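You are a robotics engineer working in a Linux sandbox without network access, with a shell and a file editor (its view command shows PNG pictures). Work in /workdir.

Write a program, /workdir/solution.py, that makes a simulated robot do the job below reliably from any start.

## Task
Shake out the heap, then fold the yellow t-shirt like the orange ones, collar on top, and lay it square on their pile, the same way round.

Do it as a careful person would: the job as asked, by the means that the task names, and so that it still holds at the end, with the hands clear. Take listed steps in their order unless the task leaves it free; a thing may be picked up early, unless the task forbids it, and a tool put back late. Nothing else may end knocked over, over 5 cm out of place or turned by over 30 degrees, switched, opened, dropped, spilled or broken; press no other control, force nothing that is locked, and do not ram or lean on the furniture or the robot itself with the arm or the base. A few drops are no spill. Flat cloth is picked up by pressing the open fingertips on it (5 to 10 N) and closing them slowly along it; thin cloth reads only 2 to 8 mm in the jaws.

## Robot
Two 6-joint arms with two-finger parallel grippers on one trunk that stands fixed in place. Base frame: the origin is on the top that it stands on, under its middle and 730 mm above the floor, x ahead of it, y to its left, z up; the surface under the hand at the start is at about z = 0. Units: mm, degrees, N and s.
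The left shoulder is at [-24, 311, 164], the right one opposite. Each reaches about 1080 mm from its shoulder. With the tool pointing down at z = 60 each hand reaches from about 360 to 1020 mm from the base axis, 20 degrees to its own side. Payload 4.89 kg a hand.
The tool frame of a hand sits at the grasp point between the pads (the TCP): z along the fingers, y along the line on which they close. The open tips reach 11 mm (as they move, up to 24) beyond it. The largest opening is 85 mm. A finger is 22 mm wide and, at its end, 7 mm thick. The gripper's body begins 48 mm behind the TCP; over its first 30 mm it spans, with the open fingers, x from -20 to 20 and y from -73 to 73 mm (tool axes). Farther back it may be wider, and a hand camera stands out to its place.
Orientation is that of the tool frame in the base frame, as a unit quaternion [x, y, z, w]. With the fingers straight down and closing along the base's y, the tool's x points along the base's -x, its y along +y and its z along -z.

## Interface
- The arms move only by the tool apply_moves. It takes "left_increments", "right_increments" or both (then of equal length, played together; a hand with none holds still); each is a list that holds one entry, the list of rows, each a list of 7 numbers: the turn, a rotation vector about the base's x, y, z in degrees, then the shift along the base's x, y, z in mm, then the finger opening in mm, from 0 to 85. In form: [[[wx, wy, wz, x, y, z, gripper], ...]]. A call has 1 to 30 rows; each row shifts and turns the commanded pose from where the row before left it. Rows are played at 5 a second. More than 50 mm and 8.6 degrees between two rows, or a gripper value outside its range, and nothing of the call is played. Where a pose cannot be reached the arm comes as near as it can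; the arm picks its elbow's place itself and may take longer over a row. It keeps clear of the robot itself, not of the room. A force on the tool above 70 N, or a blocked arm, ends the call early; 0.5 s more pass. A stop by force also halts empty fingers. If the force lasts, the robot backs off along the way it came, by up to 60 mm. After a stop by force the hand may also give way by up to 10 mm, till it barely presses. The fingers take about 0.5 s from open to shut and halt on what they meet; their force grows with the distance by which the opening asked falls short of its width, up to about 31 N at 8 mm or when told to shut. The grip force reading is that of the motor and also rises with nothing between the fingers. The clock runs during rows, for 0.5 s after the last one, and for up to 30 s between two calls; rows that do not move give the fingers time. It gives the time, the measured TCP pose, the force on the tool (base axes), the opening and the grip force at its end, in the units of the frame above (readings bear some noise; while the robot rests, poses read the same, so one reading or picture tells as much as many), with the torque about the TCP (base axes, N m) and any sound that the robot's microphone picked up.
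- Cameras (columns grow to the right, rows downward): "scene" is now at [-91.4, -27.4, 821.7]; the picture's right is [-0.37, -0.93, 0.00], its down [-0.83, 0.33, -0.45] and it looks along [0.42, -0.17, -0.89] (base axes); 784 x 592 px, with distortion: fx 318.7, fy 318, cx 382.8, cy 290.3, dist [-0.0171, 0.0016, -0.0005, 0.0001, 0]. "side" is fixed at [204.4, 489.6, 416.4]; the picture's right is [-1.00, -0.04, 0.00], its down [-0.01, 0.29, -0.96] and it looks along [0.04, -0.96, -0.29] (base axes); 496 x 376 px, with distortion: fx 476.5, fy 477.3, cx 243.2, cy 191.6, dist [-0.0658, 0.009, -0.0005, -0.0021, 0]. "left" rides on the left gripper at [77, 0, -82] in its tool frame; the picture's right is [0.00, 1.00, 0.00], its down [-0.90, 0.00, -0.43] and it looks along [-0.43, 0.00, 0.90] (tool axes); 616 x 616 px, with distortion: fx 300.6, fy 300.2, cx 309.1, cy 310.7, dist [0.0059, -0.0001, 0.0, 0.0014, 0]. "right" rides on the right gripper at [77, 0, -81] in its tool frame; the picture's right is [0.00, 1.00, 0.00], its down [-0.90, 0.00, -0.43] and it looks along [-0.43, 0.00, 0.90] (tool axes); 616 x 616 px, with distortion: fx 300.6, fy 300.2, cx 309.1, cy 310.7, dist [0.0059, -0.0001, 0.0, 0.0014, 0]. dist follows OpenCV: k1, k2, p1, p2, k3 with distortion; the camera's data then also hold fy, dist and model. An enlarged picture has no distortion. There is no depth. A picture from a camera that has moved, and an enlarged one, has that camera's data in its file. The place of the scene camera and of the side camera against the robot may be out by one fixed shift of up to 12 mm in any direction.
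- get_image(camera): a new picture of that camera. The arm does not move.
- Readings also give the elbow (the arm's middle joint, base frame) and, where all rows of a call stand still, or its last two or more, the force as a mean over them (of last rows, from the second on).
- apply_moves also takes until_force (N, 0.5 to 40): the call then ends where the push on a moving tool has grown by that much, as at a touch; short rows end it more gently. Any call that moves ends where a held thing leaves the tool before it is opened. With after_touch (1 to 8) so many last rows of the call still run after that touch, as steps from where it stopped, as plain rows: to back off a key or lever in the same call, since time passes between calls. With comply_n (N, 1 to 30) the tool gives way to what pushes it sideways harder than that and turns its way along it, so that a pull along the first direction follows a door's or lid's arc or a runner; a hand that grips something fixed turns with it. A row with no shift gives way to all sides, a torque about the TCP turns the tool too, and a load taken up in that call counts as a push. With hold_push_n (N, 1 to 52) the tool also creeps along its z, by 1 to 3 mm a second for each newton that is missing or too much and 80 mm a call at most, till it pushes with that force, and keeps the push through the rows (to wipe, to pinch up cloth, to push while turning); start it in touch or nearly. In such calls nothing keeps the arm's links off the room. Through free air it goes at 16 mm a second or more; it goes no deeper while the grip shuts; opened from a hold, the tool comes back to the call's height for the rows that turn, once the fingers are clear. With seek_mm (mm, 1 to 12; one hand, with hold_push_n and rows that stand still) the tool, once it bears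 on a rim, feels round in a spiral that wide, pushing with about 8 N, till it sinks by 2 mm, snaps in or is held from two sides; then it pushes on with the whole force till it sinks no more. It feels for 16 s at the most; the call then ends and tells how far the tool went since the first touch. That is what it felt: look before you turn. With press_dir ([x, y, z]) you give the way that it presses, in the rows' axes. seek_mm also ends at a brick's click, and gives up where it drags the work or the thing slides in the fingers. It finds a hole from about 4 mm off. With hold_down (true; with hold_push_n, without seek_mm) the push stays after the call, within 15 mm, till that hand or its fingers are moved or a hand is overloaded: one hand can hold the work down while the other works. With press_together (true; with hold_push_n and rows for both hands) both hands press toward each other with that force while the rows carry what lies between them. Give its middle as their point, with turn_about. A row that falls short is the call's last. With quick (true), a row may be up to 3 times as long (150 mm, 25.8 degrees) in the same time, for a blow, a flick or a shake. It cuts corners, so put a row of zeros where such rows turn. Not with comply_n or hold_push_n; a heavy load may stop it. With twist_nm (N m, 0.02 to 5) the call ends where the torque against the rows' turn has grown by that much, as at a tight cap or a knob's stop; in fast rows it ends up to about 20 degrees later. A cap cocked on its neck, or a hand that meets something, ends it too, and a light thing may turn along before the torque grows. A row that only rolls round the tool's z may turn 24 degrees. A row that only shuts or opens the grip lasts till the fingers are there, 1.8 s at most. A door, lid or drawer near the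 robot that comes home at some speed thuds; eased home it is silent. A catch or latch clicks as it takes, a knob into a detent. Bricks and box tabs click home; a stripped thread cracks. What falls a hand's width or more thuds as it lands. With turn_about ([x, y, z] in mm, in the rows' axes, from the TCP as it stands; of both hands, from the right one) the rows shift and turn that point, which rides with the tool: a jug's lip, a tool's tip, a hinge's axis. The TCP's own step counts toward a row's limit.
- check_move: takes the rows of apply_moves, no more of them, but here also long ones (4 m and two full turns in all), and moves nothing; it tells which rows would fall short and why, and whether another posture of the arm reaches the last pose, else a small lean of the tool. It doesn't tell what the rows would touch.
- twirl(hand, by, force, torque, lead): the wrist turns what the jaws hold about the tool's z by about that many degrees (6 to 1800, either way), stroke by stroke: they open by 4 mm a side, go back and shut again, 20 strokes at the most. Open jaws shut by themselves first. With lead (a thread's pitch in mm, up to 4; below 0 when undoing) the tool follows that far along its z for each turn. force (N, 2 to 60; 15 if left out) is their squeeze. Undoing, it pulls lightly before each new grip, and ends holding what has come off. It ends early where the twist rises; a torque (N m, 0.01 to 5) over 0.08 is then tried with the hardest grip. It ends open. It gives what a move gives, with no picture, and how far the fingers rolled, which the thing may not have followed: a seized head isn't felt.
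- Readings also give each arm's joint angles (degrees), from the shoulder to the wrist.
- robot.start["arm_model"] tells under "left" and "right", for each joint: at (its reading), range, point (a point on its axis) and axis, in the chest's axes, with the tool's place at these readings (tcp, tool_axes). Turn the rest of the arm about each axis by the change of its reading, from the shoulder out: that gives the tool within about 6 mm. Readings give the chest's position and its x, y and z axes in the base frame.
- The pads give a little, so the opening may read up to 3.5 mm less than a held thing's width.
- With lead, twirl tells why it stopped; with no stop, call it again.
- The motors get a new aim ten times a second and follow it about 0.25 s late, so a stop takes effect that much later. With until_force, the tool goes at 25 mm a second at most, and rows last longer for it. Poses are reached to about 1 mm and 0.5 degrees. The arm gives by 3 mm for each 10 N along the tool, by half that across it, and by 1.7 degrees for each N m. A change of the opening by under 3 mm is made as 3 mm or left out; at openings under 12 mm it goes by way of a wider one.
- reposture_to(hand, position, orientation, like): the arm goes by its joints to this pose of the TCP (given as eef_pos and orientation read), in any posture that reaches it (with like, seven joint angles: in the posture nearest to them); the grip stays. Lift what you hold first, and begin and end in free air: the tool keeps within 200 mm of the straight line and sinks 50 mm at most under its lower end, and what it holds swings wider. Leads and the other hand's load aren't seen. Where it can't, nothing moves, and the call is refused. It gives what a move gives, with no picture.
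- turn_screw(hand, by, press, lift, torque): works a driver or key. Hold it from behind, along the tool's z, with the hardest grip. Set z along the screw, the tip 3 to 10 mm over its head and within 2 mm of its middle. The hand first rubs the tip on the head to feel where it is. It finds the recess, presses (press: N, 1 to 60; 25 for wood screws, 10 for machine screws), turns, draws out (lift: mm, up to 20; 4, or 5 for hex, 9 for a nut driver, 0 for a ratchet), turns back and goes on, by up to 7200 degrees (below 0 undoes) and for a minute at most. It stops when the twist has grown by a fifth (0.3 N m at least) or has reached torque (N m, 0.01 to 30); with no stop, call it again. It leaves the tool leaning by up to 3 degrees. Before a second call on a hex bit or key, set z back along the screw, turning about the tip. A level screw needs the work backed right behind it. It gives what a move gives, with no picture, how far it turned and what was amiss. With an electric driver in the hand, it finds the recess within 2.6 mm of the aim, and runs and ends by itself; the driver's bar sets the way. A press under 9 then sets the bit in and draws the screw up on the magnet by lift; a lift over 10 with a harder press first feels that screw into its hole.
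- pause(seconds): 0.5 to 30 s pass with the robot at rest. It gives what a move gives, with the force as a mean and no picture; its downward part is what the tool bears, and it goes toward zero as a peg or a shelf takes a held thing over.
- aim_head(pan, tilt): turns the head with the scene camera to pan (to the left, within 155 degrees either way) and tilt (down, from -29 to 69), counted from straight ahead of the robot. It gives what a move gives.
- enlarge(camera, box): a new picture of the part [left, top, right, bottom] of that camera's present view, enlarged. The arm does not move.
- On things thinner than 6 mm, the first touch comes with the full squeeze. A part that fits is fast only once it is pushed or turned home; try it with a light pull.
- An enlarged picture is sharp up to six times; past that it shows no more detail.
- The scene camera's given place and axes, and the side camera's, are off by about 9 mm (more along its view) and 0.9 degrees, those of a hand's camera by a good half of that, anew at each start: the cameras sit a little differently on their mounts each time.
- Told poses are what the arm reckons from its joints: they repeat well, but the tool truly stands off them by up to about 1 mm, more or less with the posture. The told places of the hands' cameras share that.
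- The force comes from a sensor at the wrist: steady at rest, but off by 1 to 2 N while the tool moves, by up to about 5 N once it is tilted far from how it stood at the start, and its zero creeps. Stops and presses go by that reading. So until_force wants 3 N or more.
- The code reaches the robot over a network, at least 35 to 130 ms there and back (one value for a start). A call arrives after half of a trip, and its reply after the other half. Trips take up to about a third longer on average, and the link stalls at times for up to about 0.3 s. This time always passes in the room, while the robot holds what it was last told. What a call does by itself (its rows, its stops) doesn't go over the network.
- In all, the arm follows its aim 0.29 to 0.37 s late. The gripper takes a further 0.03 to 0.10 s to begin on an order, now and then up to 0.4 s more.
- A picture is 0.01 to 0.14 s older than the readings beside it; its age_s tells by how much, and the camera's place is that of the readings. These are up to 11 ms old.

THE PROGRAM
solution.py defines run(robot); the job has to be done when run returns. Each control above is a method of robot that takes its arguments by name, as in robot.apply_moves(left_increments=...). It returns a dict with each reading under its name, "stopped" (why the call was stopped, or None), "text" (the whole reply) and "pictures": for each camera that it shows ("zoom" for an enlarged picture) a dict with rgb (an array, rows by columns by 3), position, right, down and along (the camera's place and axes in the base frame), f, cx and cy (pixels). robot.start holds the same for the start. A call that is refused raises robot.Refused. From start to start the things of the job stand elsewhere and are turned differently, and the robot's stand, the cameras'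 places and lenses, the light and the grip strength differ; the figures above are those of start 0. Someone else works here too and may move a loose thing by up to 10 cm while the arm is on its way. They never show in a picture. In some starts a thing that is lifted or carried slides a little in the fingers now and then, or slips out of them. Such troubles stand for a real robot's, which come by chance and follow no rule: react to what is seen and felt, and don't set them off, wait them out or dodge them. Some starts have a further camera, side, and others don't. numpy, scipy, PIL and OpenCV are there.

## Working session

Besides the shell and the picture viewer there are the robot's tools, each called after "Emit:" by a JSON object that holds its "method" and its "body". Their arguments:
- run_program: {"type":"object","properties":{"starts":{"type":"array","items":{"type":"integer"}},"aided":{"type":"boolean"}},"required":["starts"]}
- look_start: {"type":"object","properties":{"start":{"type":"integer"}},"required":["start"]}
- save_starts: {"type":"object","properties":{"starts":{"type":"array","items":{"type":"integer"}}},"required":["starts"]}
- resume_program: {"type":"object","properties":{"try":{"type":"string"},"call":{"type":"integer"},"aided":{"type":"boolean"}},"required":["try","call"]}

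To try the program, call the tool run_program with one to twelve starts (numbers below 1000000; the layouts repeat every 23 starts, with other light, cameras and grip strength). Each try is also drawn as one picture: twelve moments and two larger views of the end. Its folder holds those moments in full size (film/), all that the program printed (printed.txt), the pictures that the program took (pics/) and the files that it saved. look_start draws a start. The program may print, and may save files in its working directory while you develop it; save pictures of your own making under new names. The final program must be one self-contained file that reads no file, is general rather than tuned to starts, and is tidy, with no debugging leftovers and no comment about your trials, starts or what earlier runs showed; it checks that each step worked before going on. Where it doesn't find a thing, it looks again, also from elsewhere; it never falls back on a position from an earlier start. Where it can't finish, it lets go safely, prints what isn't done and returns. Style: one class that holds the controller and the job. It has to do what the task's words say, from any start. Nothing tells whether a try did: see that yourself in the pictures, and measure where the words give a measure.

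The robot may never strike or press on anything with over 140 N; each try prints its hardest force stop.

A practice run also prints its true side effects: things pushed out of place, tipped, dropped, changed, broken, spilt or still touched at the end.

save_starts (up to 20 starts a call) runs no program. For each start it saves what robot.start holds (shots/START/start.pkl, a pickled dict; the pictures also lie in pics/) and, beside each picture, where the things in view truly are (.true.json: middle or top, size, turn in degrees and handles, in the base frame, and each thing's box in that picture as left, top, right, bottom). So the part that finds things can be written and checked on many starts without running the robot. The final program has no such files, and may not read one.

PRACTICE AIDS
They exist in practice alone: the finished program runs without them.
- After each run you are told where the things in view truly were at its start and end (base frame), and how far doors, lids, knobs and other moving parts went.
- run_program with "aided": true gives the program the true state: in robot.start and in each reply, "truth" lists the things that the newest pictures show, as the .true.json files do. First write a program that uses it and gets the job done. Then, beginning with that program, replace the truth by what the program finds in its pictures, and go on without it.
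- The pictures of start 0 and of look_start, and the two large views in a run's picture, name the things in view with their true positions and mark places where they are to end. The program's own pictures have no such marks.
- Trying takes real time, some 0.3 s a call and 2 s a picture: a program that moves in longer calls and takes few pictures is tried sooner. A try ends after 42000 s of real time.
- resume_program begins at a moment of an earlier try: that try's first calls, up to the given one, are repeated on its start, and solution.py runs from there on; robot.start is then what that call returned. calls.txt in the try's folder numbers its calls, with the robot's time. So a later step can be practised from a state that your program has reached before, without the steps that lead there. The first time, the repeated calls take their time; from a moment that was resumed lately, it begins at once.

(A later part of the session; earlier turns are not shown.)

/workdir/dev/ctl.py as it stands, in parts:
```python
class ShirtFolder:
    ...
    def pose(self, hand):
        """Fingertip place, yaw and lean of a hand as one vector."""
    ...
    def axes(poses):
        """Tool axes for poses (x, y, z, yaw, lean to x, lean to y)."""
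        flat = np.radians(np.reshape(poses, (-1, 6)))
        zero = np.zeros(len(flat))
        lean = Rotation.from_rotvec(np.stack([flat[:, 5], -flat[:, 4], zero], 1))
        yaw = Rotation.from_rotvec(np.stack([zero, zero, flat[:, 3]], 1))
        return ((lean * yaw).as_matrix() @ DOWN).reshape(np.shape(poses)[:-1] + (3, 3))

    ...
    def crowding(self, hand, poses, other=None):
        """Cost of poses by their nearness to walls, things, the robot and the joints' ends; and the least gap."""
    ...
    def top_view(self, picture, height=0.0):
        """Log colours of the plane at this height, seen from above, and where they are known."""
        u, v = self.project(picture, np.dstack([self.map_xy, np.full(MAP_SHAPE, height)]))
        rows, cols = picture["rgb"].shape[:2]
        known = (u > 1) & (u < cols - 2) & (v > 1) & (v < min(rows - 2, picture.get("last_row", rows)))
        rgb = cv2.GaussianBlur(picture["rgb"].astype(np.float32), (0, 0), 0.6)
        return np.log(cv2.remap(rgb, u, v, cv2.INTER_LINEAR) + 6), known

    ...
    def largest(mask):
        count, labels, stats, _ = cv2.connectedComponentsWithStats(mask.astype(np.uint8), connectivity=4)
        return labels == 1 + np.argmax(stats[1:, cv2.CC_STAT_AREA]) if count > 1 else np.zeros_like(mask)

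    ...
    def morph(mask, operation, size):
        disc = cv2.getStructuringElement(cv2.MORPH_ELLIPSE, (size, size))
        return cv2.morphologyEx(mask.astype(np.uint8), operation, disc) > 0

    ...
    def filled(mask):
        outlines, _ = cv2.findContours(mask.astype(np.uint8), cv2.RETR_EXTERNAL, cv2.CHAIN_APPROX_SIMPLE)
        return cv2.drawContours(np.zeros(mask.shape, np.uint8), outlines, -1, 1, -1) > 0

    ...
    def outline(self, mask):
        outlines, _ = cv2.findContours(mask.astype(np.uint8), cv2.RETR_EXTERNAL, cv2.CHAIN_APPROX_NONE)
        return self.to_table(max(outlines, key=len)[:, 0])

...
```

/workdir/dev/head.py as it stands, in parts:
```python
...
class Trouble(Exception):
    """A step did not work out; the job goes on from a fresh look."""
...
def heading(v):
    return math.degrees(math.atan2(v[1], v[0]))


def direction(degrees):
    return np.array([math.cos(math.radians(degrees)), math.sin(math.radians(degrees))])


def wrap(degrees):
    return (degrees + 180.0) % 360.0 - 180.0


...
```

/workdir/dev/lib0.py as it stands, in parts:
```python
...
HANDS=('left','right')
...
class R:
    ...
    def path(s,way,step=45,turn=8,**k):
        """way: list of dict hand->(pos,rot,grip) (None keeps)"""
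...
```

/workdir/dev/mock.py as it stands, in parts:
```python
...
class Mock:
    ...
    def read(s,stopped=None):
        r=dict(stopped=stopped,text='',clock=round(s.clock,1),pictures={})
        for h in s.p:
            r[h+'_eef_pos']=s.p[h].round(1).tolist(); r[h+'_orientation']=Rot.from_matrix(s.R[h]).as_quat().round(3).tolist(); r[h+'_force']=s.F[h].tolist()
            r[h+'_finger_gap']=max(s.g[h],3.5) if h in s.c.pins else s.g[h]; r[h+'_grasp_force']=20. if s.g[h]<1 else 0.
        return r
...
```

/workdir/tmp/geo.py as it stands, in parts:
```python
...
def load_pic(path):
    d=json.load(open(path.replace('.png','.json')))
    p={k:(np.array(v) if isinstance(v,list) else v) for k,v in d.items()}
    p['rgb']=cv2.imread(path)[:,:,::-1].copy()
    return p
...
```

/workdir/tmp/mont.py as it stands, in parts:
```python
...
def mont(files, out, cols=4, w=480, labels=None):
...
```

```bash
cd /workdir; cat > dev/survey.py <<'E'
    # ---------------------------------------------------------------- the room

    def table_edge(self, pictures, axis, sign, across):
        """Where the wood ends and a wall begins, along a base axis."""
        scores = []
        for picture in pictures:
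            logs, known = self.top_view(picture)
            hue = 2.5 * logs[..., 1] - 1.5 * logs[..., 0] - logs[..., 2]
            lane = (self.map_xy[..., 1 - axis] > across[0]) & (self.map_xy[..., 1 - axis] < across[1])
            hue = np.where(known & lane & (hue < 0.4), hue, np.nan)
            step = np.roll(hue, 6 * sign, axis) - np.roll(hue, -6 * sign, axis)
            line = np.roll(logs[..., 1], -5 * sign, axis) - logs[..., 1]
            scores.append(np.clip(step, -0.2, 0.2) + 0.15 * np.clip(line, 0, 0.4))
        scores = np.concatenate(scores, 1 - axis)
        profile = np.nansum(scores, 1 - axis) / np.maximum(np.isfinite(scores).sum(1 - axis), 60)
        places = self.map_xy[:, 0, 0] if axis == 0 else self.map_xy[0, :, 1]
        profile[sign * places < 400] = 0
        if profile.max() < 0.06:
            raise Trouble("the edge of the table is not in view")
        near = (np.abs(places - places[profile.argmax()]) < 20) & (profile > 0.6 * profile.max())
        return float(np.average(places[near], weights=profile[near]))

    def find_walls(self, pictures):
        self.wall_x = self.table_edge(pictures, 0, 1, (-520, 150))
        self.wall_y = self.table_edge(pictures, 1, -1, (220, self.wall_x - 30))

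    def find_pile(self, picture, height):
        """Middle, heading of the collar end and size (length, width) of the top orange shirt."""
        colours = self.colours(picture, height)
        pile = self.filled(self.largest(self.morph(self.morph(colours["orange"], cv2.MORPH_OPEN, 7), cv2.MORPH_CLOSE, 5)))
        inside = self.morph(pile, cv2.MORPH_ERODE, 5)
        sun, hills = colours["white"] & inside, colours["green"] & inside
        hidden = self.morph(pile, cv2.MORPH_DILATE, 5) & ~colours["known"]
        if pile.sum() * MAP_STEP ** 2 < 25000 or min(sun.sum(), hills.sum()) < 50 or hidden.sum() > 30:
            raise Trouble("the pile is not in full view")
        collar = heading(self.map_xy[sun].mean(0) - self.map_xy[hills].mean(0))
        return self.fit_box(pile, collar)

    def fit_box(self, mask, guess):
        """Middle, heading and size of the rectangle that fits a mask's straight sides best."""
        edge = self.outline(mask)
        best = None
        for angle in guess + np.arange(-15, 15.1, 0.5):
            frame = np.stack([direction(angle), direction(angle + 90)])
            local = edge @ frame.T
            low, high = np.percentile(local, [2, 98], axis=0)
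            middle, sides, error = (low + high) / 2, np.zeros((2, 2)), 0.0
            for axis in (0, 1):
                straight = np.abs(local[:, 1 - axis] - middle[1 - axis]) < 0.4 * (high - low)[1 - axis]
                for end, half in enumerate((local[:, axis] < middle[axis], local[:, axis] >= middle[axis])):
                    values = np.append(local[straight & half, axis], (low, high)[end][axis])
                    sides[end, axis] = np.median(values)
                    error += np.abs(values - sides[end, axis]).mean()
            if best is None or error < best[0]:
                best = error, sides.mean(0) @ frame, float(wrap(angle)), sides[1] - sides[0]
        return best[1:]

    def find_other_heap(self, picture):
        blue = self.largest(self.morph(self.colours(picture, 20.0)["blue"] & (self.map_xy[..., 1] < self.wall_y + 1200),
                                       cv2.MORPH_OPEN, 7))
        if blue.sum() * MAP_STEP ** 2 > 8000:
            middle, radius = cv2.minEnclosingCircle(self.outline(blue).astype(np.float32))
            self.obstacles["other heap"] = (np.array(middle), 0.9 * radius, 125.0)

E
cat > dev/build.py <<'E'
import sys
parts=sys.argv[2:]
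open(sys.argv[1],'w').write(''.join(open(f'/workdir/dev/{p}.py').read() for p in parts))
E
python3 dev/build.py tmp/lib.py head ctl survey; cat > tmp/t1.py <<'E'
import sys,pickle,json,time; sys.path[:0]=['tmp','dev']
from lib import *; from geo import load_pic; from mont import mont
class Fake:
    def __init__(s,i): s.start=pickle.load(open(f'shots/{i}/start.pkl','rb'))
L=json.load(open('dev/layouts.json')); ims=[]
for i in [0,1,2]:
    f=ShirtFolder(Fake(i)); f.camera_mount={h:np.array([77,0,-82]) for h in HANDS}
    for h in HANDS:
        b,r,room=f.arm(h,f.pose(h)); print(h,f.pose(h).round(1),b[13].round(),f.state[h+'_elbow'],175-room[3]/3,f.state[h+'_joint angles'][6],f.crowding(h,f.pose(h)))
for i in range(26):
    f=ShirtFolder(Fake(i)); P=f.state['pictures']
    print(i,[(f.axes(f.pose(h)).T@(P[h]['position']-f.state[h+'_eef_pos'])).round() for h in HANDS],[round(float(np.degrees(np.arccos(-P[h]['along'][2])))) for h in HANDS],P['left']['f'],end=' ')
    try: f.find_walls([P['left'],P['right']]); print(round(f.wall_x),round(f.wall_y),L[str(i%23)]['wall'])
    except Trouble as e: print(e)
for i in [0,5,6,9,10,12,14,15,2,3,7,8]:
    f=ShirtFolder(Fake(i)); d=f'runs/005_start{i}/pics/'; l,r=load_pic(d+'003_left.png'),load_pic(d+'004_right.png')
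    for p in(l,r): p['last_row']=350
    t=time.time(); f.find_walls([l,r]); t1=time.time()
    try: pile=f.find_pile(l,42.); 
    except Trouble as e: pile=[0,0,0]
    t2=time.time(); f.find_other_heap(l)
    print(i,round(f.wall_x),round(f.wall_y),[np.round(x) for x in pile],L[str(i)]['pile'],[np.round(x) for x in f.obstacles['other heap']],round(t1-t,2),round(t2-t1,2))
    c=f.colours(l,42.); im=np.zeros(MAP_SHAPE+(3,),np.uint8); im[c['known']]=60
    for k,col in dict(yellow=(0,255,255),green=(0,160,0),white=(255,255,255),orange=(0,120,255),blue=(255,0,0)).items(): im[c[k]]=col
    ims.append(im[30:380,20:520])
mont(ims,'tmp/m1.png',4,400)
E
python3 tmp/t1.py
```

```text
left [388.5  -2.  332.3  -0.    0.    0. ] [ 74. 396. 588.] [76.2, 399.1, 588.1] 37.592449983206194 37.6 (np.float64(0.0), np.float64(157.22364807128906))
right [ 3.811e+02 -4.113e+02  3.071e+02  1.000e-01 -1.000e-01  1.000e-01] [-118. -333.  540.] [-119.9, -334.9, 540.1] 23.27840520542722 -23.2 (np.float64(0.0), np.float64(101.36038735326903))
left [ 3.877e+02 -2.180e+01  2.885e+02  1.000e-01  0.000e+00 -1.000e-01] [ 87. 385. 587.] [88.2, 387.9, 587.1] 39.41451368561641 39.4 (np.float64(0.0), np.float64(156.16558837890625))
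right [ 3.508e+02 -4.378e+02  2.916e+02  1.000e-01  0.000e+00  0.000e+00] [-134. -293.  520.] [-135.1, -295.1, 520.0] 31.004097162432174 -31.0 (np.float64(0.0), np.float64(69.77068418605751))
left [ 5.611e+02  5.200e+00  2.774e+02  1.000e-01 -0.000e+00  1.000e-01] [184. 343. 563.] [185.0, 345.9, 563.0] 27.874390579902695 27.9 (np.float64(0.0), np.float64(156.5819091796875))
right [ 3.667e+02 -4.248e+02  2.937e+02 -1.000e-01 -1.000e-01  0.000e+00] [-127. -315.  531.] [-127.9, -317.2, 531.0] 26.62162638291622 -26.7 (np.float64(0.0), np.float64(87.04716104220228))
0 [array([ 78.,   1., -81.]), array([ 76.,  -0., -82.])] [25, 25] 300.6 646 -648 [650.0, -660.0]
1 [array([ 76.,   0., -81.]), array([ 78.,  -1., -82.])] [25, 25] 300.6 498 -700 [500.0, -710.0]
2 [array([ 76.,  -0., -81.]), array([ 78.,   0., -82.])] [25, 25] 300.6 639 -656 [650.0, -660.0]
3 [array([ 77.,  -1., -81.]), array([ 77.,   1., -82.])] [25, 26] 300.6 648 -656 [650.0, -660.0]
4 [array([ 77.,  -1., -81.]), array([ 77.,   1., -82.])] [26, 26] 300.6 502 -716 [500.0, -710.0]
5 [array([ 77.,  -1., -81.]), array([ 77.,   1., -82.])] [26, 26] 300.6 644 -651 [650.0, -660.0]
6 [array([ 76.,   0., -81.]), array([ 78.,  -0., -82.])] [26, 26] 300.6 642 -652 [650.0, -660.0]
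7 [array([ 78.,  -1., -81.]), array([ 76.,   0., -82.])] [25, 25] 300.6 644 -660 [650.0, -660.0]
8 [array([ 78.,  -1., -81.]), array([ 77.,   1., -82.])] [25, 25] 300.6 645 -654 [650.0, -660.0]
9 [array([ 76.,   1., -81.]), array([ 78.,  -1., -82.])] [26, 26] 300.6 640 -660 [650.0, -660.0]
10 [array([ 76.,   1., -81.]), array([ 78.,  -1., -82.])] [25, 25] 300.6 647 -658 [650.0, -660.0]
11 [array([ 76.,   0., -81.]), array([ 78.,  -0., -82.])] [25, 26] 300.6 592 -713 [600.0, -710.0]
12 [array([ 76.,  -1., -81.]), array([ 77.,   1., -82.])] [25, 25] 300.6 646 -658 [650.0, -660.0]
13 [array([ 78.,  -0., -81.]), array([ 76.,   0., -82.])] [25, 25] 300.6 592 -606 [600.0, -610.0]
14 [array([ 78.,  -0., -81.]), array([ 76.,   0., -82.])] [25, 26] 300.6 642 -662 [650.0, -660.0]
15 [array([ 77.,   2., -81.]), array([ 77.,  -1., -82.])] [26, 26] 300.6 646 -656 [650.0, -660.0]
16 [array([ 77.,  -1., -81.]), array([ 77.,   0., -82.])] [26, 25] 300.6 640 -654 [650.0, -660.0]
17 [array([ 76.,  -1., -81.]), array([ 77.,   1., -82.])] [26, 26] 300.6 642 -650 [650.0, -660.0]
18 [array([ 76.,   1., -81.]), array([ 78.,  -1., -82.])] [26, 25] 300.6 596 -706 [600.0, -710.0]
19 [array([ 76.,   1., -81.]), array([ 77.,  -1., -81.])] [25, 26] 300.6 594 -692 [600.0, -710.0]
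20 [array([ 76.,   1., -81.]), array([ 78.,  -1., -82.])] [25, 25] 300.6 648 -656 [650.0, -660.0]
21 [array([ 78.,  -0., -81.]), array([ 76.,  -0., -82.])] [25, 25] 300.6 597 -606 [600.0, -610.0]
22 [array([ 77.,   1., -81.]), array([ 77.,  -1., -82.])] [25, 25] 300.6 644 -612 [650.0, -610.0]
23 [array([ 78.,  -0., -81.]), array([ 76.,   0., -82.])] [25, 25] 300.6 647 -658 [650.0, -660.0]
24 [array([ 76.,   1., -81.]), array([ 78.,  -1., -82.])] [26, 26] 300.6 498 -704 [500.0, -710.0]
25 [array([ 77.,   1., -81.]), array([ 77.,  -0., -82.])] [26, 26] 300.6 643 -660 [650.0, -660.0]
0 645 -648 [np.int64(0), np.int64(0), np.int64(0)] [248.0, 127.0, 2.0] [array([477., 396.]), np.float64(84.0), np.float64(125.0)] 0.07 0.02
5 642 -651 [np.int64(0), np.int64(0), np.int64(0)] [241.0, 142.0, 8.0] [array([481., 345.]), np.float64(118.0), np.float64(125.0)] 0.05 0.01
6 648 -651 [np.int64(0), np.int64(0), np.int64(0)] [193, 220, 0] [array([487., 354.]), np.float64(96.0), np.float64(125.0)] 0.07 0.02
9 636 -660 [np.int64(0), np.int64(0), np.int64(0)] [226, 205, 15] [array([483., 334.]), np.float64(114.0), np.float64(125.0)] 0.05 0.01
10 642 -656 [np.int64(0), np.int64(0), np.int64(0)] [244.0, 128.0, 0.0] [array([484., 368.]), np.float64(97.0), np.float64(125.0)] 0.05 0.01
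12 642 -657 [np.int64(0), np.int64(0), np.int64(0)] [237, 152, 2] [array([481., 337.]), np.float64(115.0), np.float64(125.0)] 0.06 0.02
14 648 -663 [np.int64(0), np.int64(0), np.int64(0)] [267.0, 136.0, -1.0] [array([480., 336.]), np.float64(116.0), np.float64(125.0)] 0.05 0.01
15 648 -655 [np.int64(0), np.int64(0), np.int64(0)] [217, 193, 3] [array([481., 344.]), np.float64(118.0), np.float64(125.0)] 0.05 0.01
2 636 -656 [np.int64(0), np.int64(0), np.int64(0)] [274.0, 109.0, 2.0] [array([483., 337.]), np.float64(115.0), np.float64(125.0)] 0.05 0.02
3 641 -655 [np.int64(0), np.int64(0), np.int64(0)] [232.0, 190.0, 0.0] [array([482., 346.]), np.float64(116.0), np.float64(125.0)] 0.07 0.02
7 643 -661 [np.int64(0), np.int64(0), np.int64(0)] [207, 169, 3] [array([484., 370.]), np.float64(97.0), np.float64(125.0)] 0.05 0.02
8 640 -654 [np.int64(0), np.int64(0), np.int64(0)] [230.0, 216.0, -4.0] [array([480., 333.]), np.float64(117.0), np.float64(125.0)] 0.05 0.02
```

View /workdir/tmp/m1.png

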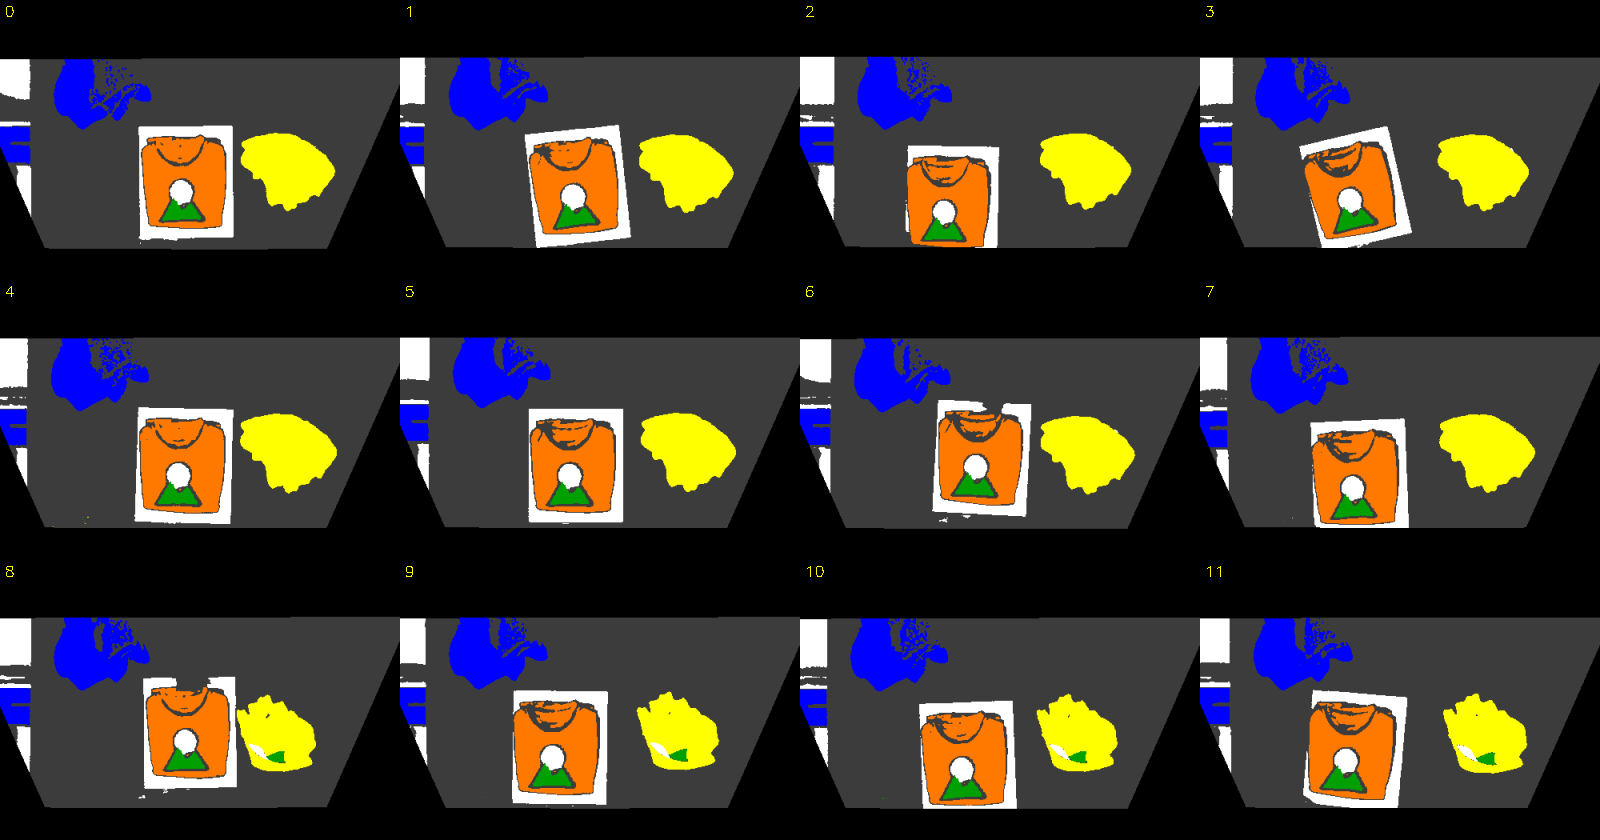

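```bash
cd /workdir; ls -la . dev tmp runs; wc -l dev/*.py
```

```text
.:
total 44
drwxr-xr-x  8 agent agent 4096 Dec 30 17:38 .
drwxr-xr-x 22 root  root  4096 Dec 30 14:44 ..
drwxr-xr-x  2 agent agent 4096 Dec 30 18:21 dev
drwxr-xr-x  2 agent agent 4096 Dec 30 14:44 pics
drwxr-xr-x 16 agent agent 4096 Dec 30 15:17 runs
drwxr-xr-x 28 agent agent 4096 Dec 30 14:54 shots
-rw-r--r--  1 agent agent 5401 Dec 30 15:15 solution.py
drwxr-xr-x  3 agent agent 4096 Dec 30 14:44 start0
drwxr-xr-x  2 agent agent 4096 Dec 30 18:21 tmp

dev:
total 72
drwxr-xr-x 2 agent agent  4096 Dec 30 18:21 .
drwxr-xr-x 8 agent agent  4096 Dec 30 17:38 ..
-rw-r--r-- 1 agent agent   119 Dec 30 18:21 build.py
-rw-r--r-- 1 agent agent 18731 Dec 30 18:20 ctl.py
-rw-r--r-- 1 agent agent   584 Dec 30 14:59 e1.py
-rw-r--r-- 1 agent agent  1911 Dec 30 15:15 e2.py
-rw-r--r-- 1 agent agent  1401 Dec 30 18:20 head.py
-rw-r--r-- 1 agent agent   824 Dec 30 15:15 ids.py
-rw-r--r-- 1 agent agent  2218 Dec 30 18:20 layouts.json
-rw-r--r-- 1 agent agent  2666 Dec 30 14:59 lib0.py
-rw-r--r-- 1 agent agent 10921 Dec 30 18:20 mock.py
-rw-r--r-- 1 agent agent  3866 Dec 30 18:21 survey.py

runs:
total 64
drwxr-xr-x 16 agent agent 4096 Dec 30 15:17 .
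drwxr-xr-x  8 agent agent 4096 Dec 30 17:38 ..
drwxr-xr-x  3 agent agent 4096 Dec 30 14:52 002_start1
drwxr-xr-x  4 agent agent 4096 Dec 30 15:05 004_start0
drwxr-xr-x  4 agent agent 4096 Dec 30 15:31 005_start0
drwxr-xr-x  4 agent agent 4096 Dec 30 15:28 005_start10
drwxr-xr-x  4 agent agent 4096 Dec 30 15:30 005_start12
drwxr-xr-x  4 agent agent 4096 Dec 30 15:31 005_start14
drwxr-xr-x  4 agent agent 4096 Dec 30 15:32 005_start15
drwxr-xr-x  4 agent agent 4096 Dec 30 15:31 005_start2
drwxr-xr-x  4 agent agent 4096 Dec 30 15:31 005_start3
drwxr-xr-x  4 agent agent 4096 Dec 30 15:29 005_start5
drwxr-xr-x  4 agent agent 4096 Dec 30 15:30 005_start6
drwxr-xr-x  4 agent agent 4096 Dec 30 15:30 005_start7
drwxr-xr-x  4 agent agent 4096 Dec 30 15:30 005_start8
drwxr-xr-x  4 agent agent 4096 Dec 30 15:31 005_start9

tmp:
total 3208
drwxr-xr-x 2 agent agent    4096 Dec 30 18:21 .
drwxr-xr-x 8 agent agent    4096 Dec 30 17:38 ..
-rw-r--r-- 1 agent agent    1775 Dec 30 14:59 geo.py
-rw-r--r-- 1 agent agent   23998 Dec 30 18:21 lib.py
-rw-r--r-- 1 agent agent  181959 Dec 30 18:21 m1.png
-rw-r--r-- 1 agent agent 3048321 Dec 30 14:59 m2.png
-rw-r--r-- 1 agent agent     761 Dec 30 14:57 mont.py
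-rw-r--r-- 1 agent agent     278 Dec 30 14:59 o1.py
-rw-r--r-- 1 agent agent    1763 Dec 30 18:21 t1.py
    3 dev/build.py
  339 dev/ctl.py
   14 dev/e1.py
   27 dev/e2.py
   46 dev/head.py
    4 dev/ids.py
   47 dev/lib0.py
  167 dev/mock.py
   64 dev/survey.py
  711 total
```

```bash
cd /workdir; cat dev/head.py dev/ctl.py
```

```text
"""Shake out the yellow t-shirt, fold it like the orange ones and lay it on their pile."""
import math

import cv2
import numpy as np
from scipy import ndimage
from scipy.spatial.transform import Rotation

HANDS = ("left", "right")
DOWN = np.diag([-1.0, 1.0, -1.0])   # tool axes with the fingers down, closing along y
ROW_TIME = 0.2
TIP = 24.0                          # shut fingertips beyond the TCP, mm

# Arm dimensions, mm.
UPPER_ARM, FOREARM, WRIST_SIDE, WRIST_AHEAD, WRIST_TO_TCP = 425.0, 392.0, 134.0, 100.0, 242.0

# Top view of the table: base-frame place of its first pixel, mm per pixel, size.
MAP_X, MAP_Y, MAP_STEP, MAP_SHAPE = 760.0, 620.0, 2.0, (480, 720)


class Trouble(Exception):
    """A step did not work out; the job goes on from a fresh look."""


def unit(v):
    v = np.asarray(v, float)
    return v / np.maximum(np.linalg.norm(v, axis=-1, keepdims=True), 1e-9)


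def heading(v):
    return math.degrees(math.atan2(v[1], v[0]))


def direction(degrees):
    return np.array([math.cos(math.radians(degrees)), math.sin(math.radians(degrees))])


def wrap(degrees):
    return (degrees + 180.0) % 360.0 - 180.0


def stop(xy=None, z=None, yaw=None, lean=None, grip=None, speed=400.0, rows=1):
    """A waypoint of the fingertips. What is left out stays; the planner picks a missing lean."""
    return dict(xy=xy, z=z, yaw=yaw, lean=lean, grip=grip, speed=speed, rows=rows)


class ShirtFolder:
    def __init__(self, robot):
        self.robot = robot
        self.state = dict(robot.start)
        chest = np.array(self.state["chest position"], float)
        self.shoulder = {h: chest + self.state["arm_model"][h]["point"][0] for h in HANDS}
        self.grip = {h: 85.0 if self.gap(h) > 80 else self.gap(h) for h in HANDS}
        self.wall_x, self.wall_y = np.inf, -np.inf
        self.obstacles = {}             # name -> (middle, radius, height)
        steps = np.arange(-80.0, 81.0, 10.0)
        leans = np.stack(np.meshgrid(steps, steps), -1).reshape(-1, 2)
        self.leans = leans[np.linalg.norm(leans, axis=1) <= 81]
        rows, cols = np.indices(MAP_SHAPE)
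        self.map_xy = self.to_table(np.stack([cols, rows], -1))

    # ---------------------------------------------------------------- readings

    def call(self, name, **arguments):
        reply = getattr(self.robot, name)(**arguments)
        self.state.update(reply)
        return reply

    def gap(self, hand):
        return float(self.state[hand + "_finger_gap"])

    def force(self, hand):
        return np.array(self.state[hand + "_force"], float)

    def pose(self, hand):
        """Fingertip place, yaw and lean of a hand as one vector."""
        axes = Rotation.from_quat(self.state[hand + "_orientation"]).as_matrix()
        along = axes[:, 2]
        lean = unit(along[:2]) * math.degrees(math.acos(np.clip(-along[2], -1, 1)))
        flat = self.axes(np.array([0, 0, 0, 0, *lean])).T @ axes
        yaw = -math.degrees(math.atan2(flat[1, 0], flat[0, 0]))
        return np.array([*(np.array(self.state[hand + "_eef_pos"]) + TIP * along), yaw, *lean])

    # ---------------------------------------------------------------- arm model

    @staticmethod
    def axes(poses):
        """Tool axes for poses (x, y, z, yaw, lean to x, lean to y)."""
        flat = np.radians(np.reshape(poses, (-1, 6)))
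        zero = np.zeros(len(flat))
        lean = Rotation.from_rotvec(np.stack([flat[:, 5], -flat[:, 4], zero], 1))
        yaw = Rotation.from_rotvec(np.stack([zero, zero, flat[:, 3]], 1))
        return ((lean * yaw).as_matrix() @ DOWN).reshape(np.shape(poses)[:-1] + (3, 3))

    def arm(self, hand, poses):
        """Balls that cover the arm at these poses, their radii, and how far the joints are from their ends."""
        mirror = np.array([1.0, -1.0 if hand == "left" else 1.0, 1.0])
        axes = self.axes(poses) * mirror[:, None]
        x, y, z = axes[..., 0], axes[..., 1], axes[..., 2]
        base, tip = self.shoulder[hand] * mirror, poses[..., :3] * mirror
        wrist = tip - (WRIST_TO_TCP + TIP) * z
        out = wrist - base
        radius = np.hypot(out[..., 0], out[..., 1])
        pan = np.arctan2(out[..., 1], out[..., 0]) - np.arcsin(WRIST_SIDE / np.maximum(radius, WRIST_SIDE + 1))
        zero = np.zeros_like(pan)
        ahead = np.stack([np.cos(pan), np.sin(pan), zero], -1)
        side = np.stack([-np.sin(pan), np.cos(pan), zero], -1)
        link = unit(np.cross(z, side))
        knee = wrist - WRIST_AHEAD * link
        far, high = ((knee - base) * ahead).sum(-1), knee[..., 2] - base[2]
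        span = np.hypot(far, high)
        cosine = (UPPER_ARM ** 2 + span ** 2 - FOREARM ** 2) / (2 * UPPER_ARM * np.maximum(span, 1))
        rise = np.arctan2(high, far) + np.arccos(np.clip(cosine, -1, 1))
        elbow = base + UPPER_ARM * (np.cos(rise)[..., None] * ahead + np.sin(rise)[..., None] * [0, 0, 1])
        cuff = knee - 127 * side
        roll = np.degrees(np.arctan2((np.cross(link, -x) * z).sum(-1), -(link * x).sum(-1)))
        camera = self.camera_mount[hand]
        balls = [(tip - 45 * z, 24), (tip - 90 * z + 38 * y, 24), (tip - 90 * z - 38 * y, 24),
                 (tip + camera[0] * x + (camera[2] - TIP) * z, 24), (tip - 145 * z, 50),
                 (wrist + 55 * z, 44), (wrist - 20 * z, 48), (knee - 15 * link, 48), (knee - 64 * side, 44),
                 (cuff - 15 * side, 48), (0.75 * cuff + 0.25 * elbow, 42), (0.5 * cuff + 0.5 * elbow, 42),
                 (0.25 * cuff + 0.75 * elbow, 44), (elbow + 10 * side, 64), (elbow + 150 * side, 68),
                 (0.33 * base + 0.67 * elbow + 138 * side, 52), (0.67 * base + 0.33 * elbow + 138 * side, 52),
                 (base + 150 * side, 68), (base + 0 * side, 72), (base + 0 * side - [0, 0, 130], 80)]
        room = np.stack([UPPER_ARM + FOREARM + 15 - span, span - 115, radius - WRIST_SIDE - 25,
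                         3 * (175 - np.abs(roll)), 300 * (0.9 - np.abs((z * side).sum(-1)))], -1)
        centres = np.stack([b[0] for b in balls], -2) * mirror
        return centres.astype(np.float32), np.array([b[1] for b in balls], np.float32), room

    @staticmethod
    def ball_gaps(a, a_radii, b, b_radii):
        square = (a * a).sum(-1)[..., :, None] + (b * b).sum(-1)[..., None, :] - 2 * a @ np.swapaxes(b, -1, -2)
        gaps = np.sqrt(np.maximum(square, 0)) - a_radii[:, None] - b_radii
        return gaps.reshape(gaps.shape[:-2] + (-1,))

    def crowding(self, hand, poses, other=None):
        """Cost of poses by their nearness to walls, things, the robot and the joints' ends; and the least gap."""
        balls, radii, room = self.arm(hand, poses)
        moving, size = balls[..., :17, :], radii[:17]
        gaps = [room, self.wall_x - moving[..., 0] - size, moving[..., 1] - self.wall_y - size,
                moving[..., 1:, 2] - size[1:] + 10,
                self.ball_gaps(balls[..., :7, :], radii[:7], balls[..., 10:, :], radii[10:]) + 10]
        mast = np.array([0.0, 0.0]) + np.clip(moving[..., 2:3] - 100, 0, 800) * [-0.12, 0.0]
        mast[..., 0] += np.where(moving[..., 2] - size < 130, np.clip(moving[..., 0], 0, 70), 0)
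        gaps.append(np.linalg.norm(moving[..., :2] - mast, axis=-1) - size - 35)
        for middle, radius, height in self.obstacles.values():
            beside = np.linalg.norm(moving[..., :2] - middle, axis=-1) - radius
            gaps.append(np.maximum(beside, moving[..., 2] - height) - size + 15)
        if other is not None:
            other_balls, other_radii, _ = self.arm(HANDS[hand == "left"], other)
            gaps.append(self.ball_gaps(balls[..., :13, :], radii[:13], other_balls[..., :18, :], other_radii[:18]))
        gaps = np.concatenate(gaps, -1)
        return (np.maximum(35 - gaps, 0) ** 2).sum(-1), gaps.min(-1)

    # ---------------------------------------------------------------- moving

    def timetable(self, routes):
        """Rows (pose and opening) of both hands through their waypoints; free leans are NaN."""
        now = {h: np.append(self.pose(h), self.grip[h]) for h in routes}
        table = {h: [now[h].copy()] for h in routes}
        lean = {h: now[h][4:6].copy() for h in routes}
        for index in range(max(map(len, routes.values()))):
            goals, count = {}, 1
            for hand, route in routes.items():
                point = route[index] if index < len(route) else stop(lean=now[hand][4:6])
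                goal = now[hand].copy()
                goal[4:6] = np.nan
                for key, part in (("xy", slice(0, 2)), ("z", 2), ("yaw", 3), ("lean", slice(4, 6)), ("grip", 6)):
                    if point[key] is not None:
                        goal[part] = point[key]
                change = np.nan_to_num(goal - [*now[hand][:4], *lean[hand], 0])
                count = max(count, point["rows"], math.ceil(abs(change[3]) / 20 - 0.1),
                            math.ceil(np.linalg.norm(change[:3]) / (point["speed"] * ROW_TIME) - 0.1))
                goals[hand] = goal
            for hand, goal in goals.items():
                rows = now[hand] + np.outer(np.arange(1, count + 1) / count, goal - now[hand])
                if not np.abs(goal[4:6] - now[hand][4:6]).max() < 3:
                    rows[:, 4:6] = np.nan
                rows[-1] = goal
                table[hand].extend(rows)
                now[hand] = goal
        return {h: np.array(rows) for h, rows in table.items()}

    def choose_leans(self, hand, rows, other):
        """Fill the free leans of a hand's rows with the smoothest ones that keep the arm clear."""
        free = np.isnan(rows[:, 4])
        if not free.any():
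            return rows
        options = np.repeat(rows[:, None, :6], len(self.leans), 1)
        options[free, :, 4:6] = self.leans
        cost = np.zeros(options.shape[:2])
        cost[free] = self.crowding(hand, options[free], None if other is None else other[free, None, :6])[0]
        cost += 0.02 * (options[..., 4:6] ** 2).sum(-1)
        total, came_from = cost[0], []
        for i in range(1, len(rows)):
            a, b = options[i, :, 4:6], options[i - 1, :, 4:6]
            steps = total + 0.6 * ((a * a).sum(1)[:, None] + (b * b).sum(1) - 2 * a @ b.T)
            came_from.append(steps.argmin(1))
            total = cost[i] + steps.min(1)
        picks = [int(total.argmin())]
        for back in reversed(came_from):
            picks.append(int(back[picks[-1]]))
        leans = options[np.arange(len(rows)), picks[::-1], 4:6]
        rows = rows.copy()
        rows[free, 4:6] = ndimage.convolve1d(leans, [0.25, 0.5, 0.25], axis=0, mode="nearest")[free]
        return rows

    def plan(self, routes):
        table = self.timetable(routes)
        count = len(next(iter(table.values())))
        plan = {h: None if h in table else np.tile(self.pose(h), (count, 1)) for h in HANDS}
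        for hand in list(table) + list(table)[:len(table) - 1]:
            plan[hand] = self.choose_leans(hand, table[hand], plan[HANDS[hand == "left"]])
        turns = np.max([np.linalg.norm(np.diff(plan[h][:, 3:6], axis=0), axis=1) for h in table], 0)
        times = np.concatenate([[0]] + [i + np.arange(1, n + 1) / n
                                        for i, n in enumerate(np.maximum(np.ceil(turns / 23), 1))])
        plan = {h: np.stack([np.interp(times, np.arange(count), c) for c in plan[h].T], 1) for h in HANDS}
        for hand in table:
            gaps = self.crowding(hand, plan[hand][:, :6], plan[HANDS[hand == "left"]][:, :6])[1]
            self.check_gaps(hand, gaps, plan[hand])
        return {h: plan[h] for h in table}

    def check_gaps(self, hand, gaps, rows):
        if gaps.min() < min(gaps[0], 0) - 5:
            raise Trouble(f"no free way for the {hand} arm")

    def move(self, **routes):
        """Take the hands through their waypoints together."""
        increments = {}
        for hand, rows in self.plan(routes).items():
            axes = self.axes(rows[:, :6])
            tcp = rows[:, :3] - TIP * axes[:, :, 2]
            pressing = self.force(hand)[2]
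            if pressing > 3:            # the commanded pose lies under the measured one
                tcp[0, 2] -= 0.3 * min(pressing, 20)
            turns = Rotation.from_matrix(axes[1:] @ np.swapaxes(axes[:-1], 1, 2)).as_rotvec(degrees=True)
            increments[hand] = np.column_stack([turns, np.diff(tcp, axis=0), np.clip(rows[1:, 6], 0, 85)])
        self.play(increments, quick=True)

    def play(self, increments, **options):
        for first in range(0, len(next(iter(increments.values()))), 30):
            part = {h: np.round(rows[first:first + 30], 3).tolist() for h, rows in increments.items()}
            try:
                reply = self.call("apply_moves", **{h + "_increments": [r] for h, r in part.items()}, **options)
            except self.robot.Refused as refusal:
                raise Trouble(f"move refused: {refusal}")
            self.grip.update({h: rows[-1][6] for h, rows in part.items()})
            if reply["stopped"] and "until_force" not in options:
                raise Trouble(f"move stopped: {reply['stopped']}")
            if reply["stopped"]:
                return True
        return False

    # ---------------------------------------------------------------- seeing

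    @staticmethod
    def to_table(pixels):
        pixels = np.asarray(pixels, float)
        return np.stack([MAP_X - MAP_STEP * pixels[..., 1], MAP_Y - MAP_STEP * pixels[..., 0]], -1)

    @staticmethod
    def to_map(points):
        points = np.asarray(points, float)
        return np.stack([MAP_Y - points[..., 1], MAP_X - points[..., 0]], -1) / MAP_STEP

    @staticmethod
    def project(picture, points):
        rays = np.asarray(points, np.float32) - picture["position"].astype(np.float32)
        rays = rays @ np.stack([picture["right"], picture["down"], picture["along"]], 1).astype(np.float32)
        depth = np.maximum(rays[..., 2], 1)
        x, y = np.clip(rays[..., 0] / depth, -2, 2), np.clip(rays[..., 1] / depth, -2, 2)
        k1, k2, p1, p2, _ = map(float, picture.get("dist", np.zeros(5)))
        r2 = x * x + y * y
        gain = 1 + k1 * r2 + k2 * r2 * r2
        u = x * gain + 2 * p1 * x * y + p2 * (r2 + 2 * x * x)
        v = y * gain + 2 * p2 * x * y + p1 * (r2 + 2 * y * y)
        return picture["f"] * u + picture["cx"], picture.get("fy", picture["f"]) * v + picture["cy"]

    def photograph(self, hand):
        """A hand camera's picture, with the first row that the fingers may hide."""
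        picture = dict(self.call("get_image", camera=hand)["pictures"][hand])
        return self.mark_fingers(hand, picture)

    def mark_fingers(self, hand, picture):
        pose = self.pose(hand)
        reach = TIP if self.gap(hand) < 70 else 14
        edge = pose[:3] + self.axes(pose) @ [12, 0, reach - TIP]
        picture["last_row"] = float(self.project(picture, edge)[1]) - 8
        return picture

    def top_view(self, picture, height=0.0):
        """Log colours of the plane at this height, seen from above, and where they are known."""
        u, v = self.project(picture, np.dstack([self.map_xy, np.full(MAP_SHAPE, height)]))
        rows, cols = picture["rgb"].shape[:2]
        known = (u > 1) & (u < cols - 2) & (v > 1) & (v < min(rows - 2, picture.get("last_row", rows)))
        rgb = cv2.GaussianBlur(picture["rgb"].astype(np.float32), (0, 0), 0.6)
        return np.log(cv2.remap(rgb, u, v, cv2.INTER_LINEAR) + 6), known

    def on_table(self, margin=0.0):
        return (self.map_xy[..., 0] < self.wall_x - margin) & (self.map_xy[..., 1] > self.wall_y + margin)

    def colours(self, picture, height=0.0):
        """Masks of the colours in a top view, told apart against the colour of the table."""
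        logs, known = self.top_view(picture, height)
        red, blue = logs[..., 0] - logs[..., 1], logs[..., 1] - logs[..., 2]
        hue, light = blue - 1.5 * red, logs[..., 1]
        known &= self.on_table(-4)
        wood = known & (hue < 0.1) & (red > 0.1) & (red < 0.42) & (self.map_xy[..., 0] > 100)
        if wood.sum() < 500:
            raise Trouble("the table is not in view")
        red, blue, hue, light = (c - np.median(c[wood][::7]) for c in (red, blue, hue, light))
        return dict(known=known, light=light,
                    yellow=known & (hue > 0.27) & (blue > 0.1) & (red > -0.32),
                    green=known & (hue > 0.35) & (red <= -0.32) & (blue > -0.2),
                    white=known & (light > 0.35) & (red < -0.15) & (blue <= 0.1),
                    orange=known & (red > 0.08) & (blue > 0.05) & (hue < 0.1) & (light + red > 0.3),
                    blue=known & (red < -0.36) & (blue < -0.42))

    @staticmethod
    def largest(mask):
        count, labels, stats, _ = cv2.connectedComponentsWithStats(mask.astype(np.uint8), connectivity=4)
        return labels == 1 + np.argmax(stats[1:, cv2.CC_STAT_AREA]) if count > 1 else np.zeros_like(mask)

    @staticmethod
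    def morph(mask, operation, size):
        disc = cv2.getStructuringElement(cv2.MORPH_ELLIPSE, (size, size))
        return cv2.morphologyEx(mask.astype(np.uint8), operation, disc) > 0

    @staticmethod
    def filled(mask):
        outlines, _ = cv2.findContours(mask.astype(np.uint8), cv2.RETR_EXTERNAL, cv2.CHAIN_APPROX_SIMPLE)
        return cv2.drawContours(np.zeros(mask.shape, np.uint8), outlines, -1, 1, -1) > 0

    def shirt_mask(self, colours):
        yellow = self.morph(colours["yellow"], cv2.MORPH_OPEN, 3)
        body = self.largest(self.morph(yellow | colours["green"], cv2.MORPH_CLOSE, 3))
        if (body & yellow).sum() * MAP_STEP ** 2 < 3000:
            raise Trouble("the yellow shirt is not in view")
        return self.filled(body)

    def outline(self, mask):
        outlines, _ = cv2.findContours(mask.astype(np.uint8), cv2.RETR_EXTERNAL, cv2.CHAIN_APPROX_NONE)
        return self.to_table(max(outlines, key=len)[:, 0])

    def tip_of(self, mask, towards, near=None, within=80.0):
        """The cloth's outermost point in a direction, and the direction in which it sticks out."""
        edge = self.outline(mask)
        score = edge @ unit(towards)
        if near is not None:
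            score -= 3 * np.maximum(np.linalg.norm(edge - near, axis=1) - within, 0)
        tip = edge[score.argmax()]
        cloth = self.map_xy[mask]
        return tip, unit(tip - cloth[np.linalg.norm(cloth - tip, axis=1) < 45].mean(0))

    # ---------------------------------------------------------------- pinching

    def pinch_poses(self, places, height=0.0):
        """For each hand's (place, closing headings): the pose that pinches there with most room."""
        options = {}
        for hand, (xy, headings) in places.items():
            poses, costs = [], []
            for rank, closing in enumerate(headings):
                for yaw in (wrap(closing + 90), wrap(closing - 90)):
                    for tilt in range(-50, 51, 10):
                        poses.append([*xy, height, yaw, *(tilt * direction(yaw))])
                        costs.append(120 * rank + 0.4 * tilt ** 2 + 0.01 * yaw ** 2 + 0.02 * max(abs(yaw) - 110, 0) ** 3)
            poses = np.array(poses)
            costs = costs + self.crowding(hand, poses)[0]
            best = np.argsort(costs)[:14]
            options[hand] = poses[best], costs[best]
        for hand in HANDS:
            options.setdefault(hand, (self.pose(hand)[None], np.zeros(1)))
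        (left, left_costs), (right, right_costs) = options["left"], options["right"]
        pairs = self.crowding("left", np.repeat(left[:, None], len(right), 1), right[None])[0]
        pairs += left_costs[:, None] + right_costs - self.crowding("left", left)[0][:, None]
        i, j = np.unravel_index(pairs.argmin(), pairs.shape)
        return {h: pose for h, pose in (("left", left[i]), ("right", right[j])) if h in places}

    def press_and_shut(self, hands, push=7.0, wait=2, steps=3):
        rows = {}
        for hand in hands:
            rows[hand] = np.zeros((wait + steps, 7))
            rows[hand][:, 6] = self.grip[hand] * np.append(np.ones(wait), np.linspace(1, 0, steps + 1)[1:])
        self.play(rows, hold_push_n=push)
```

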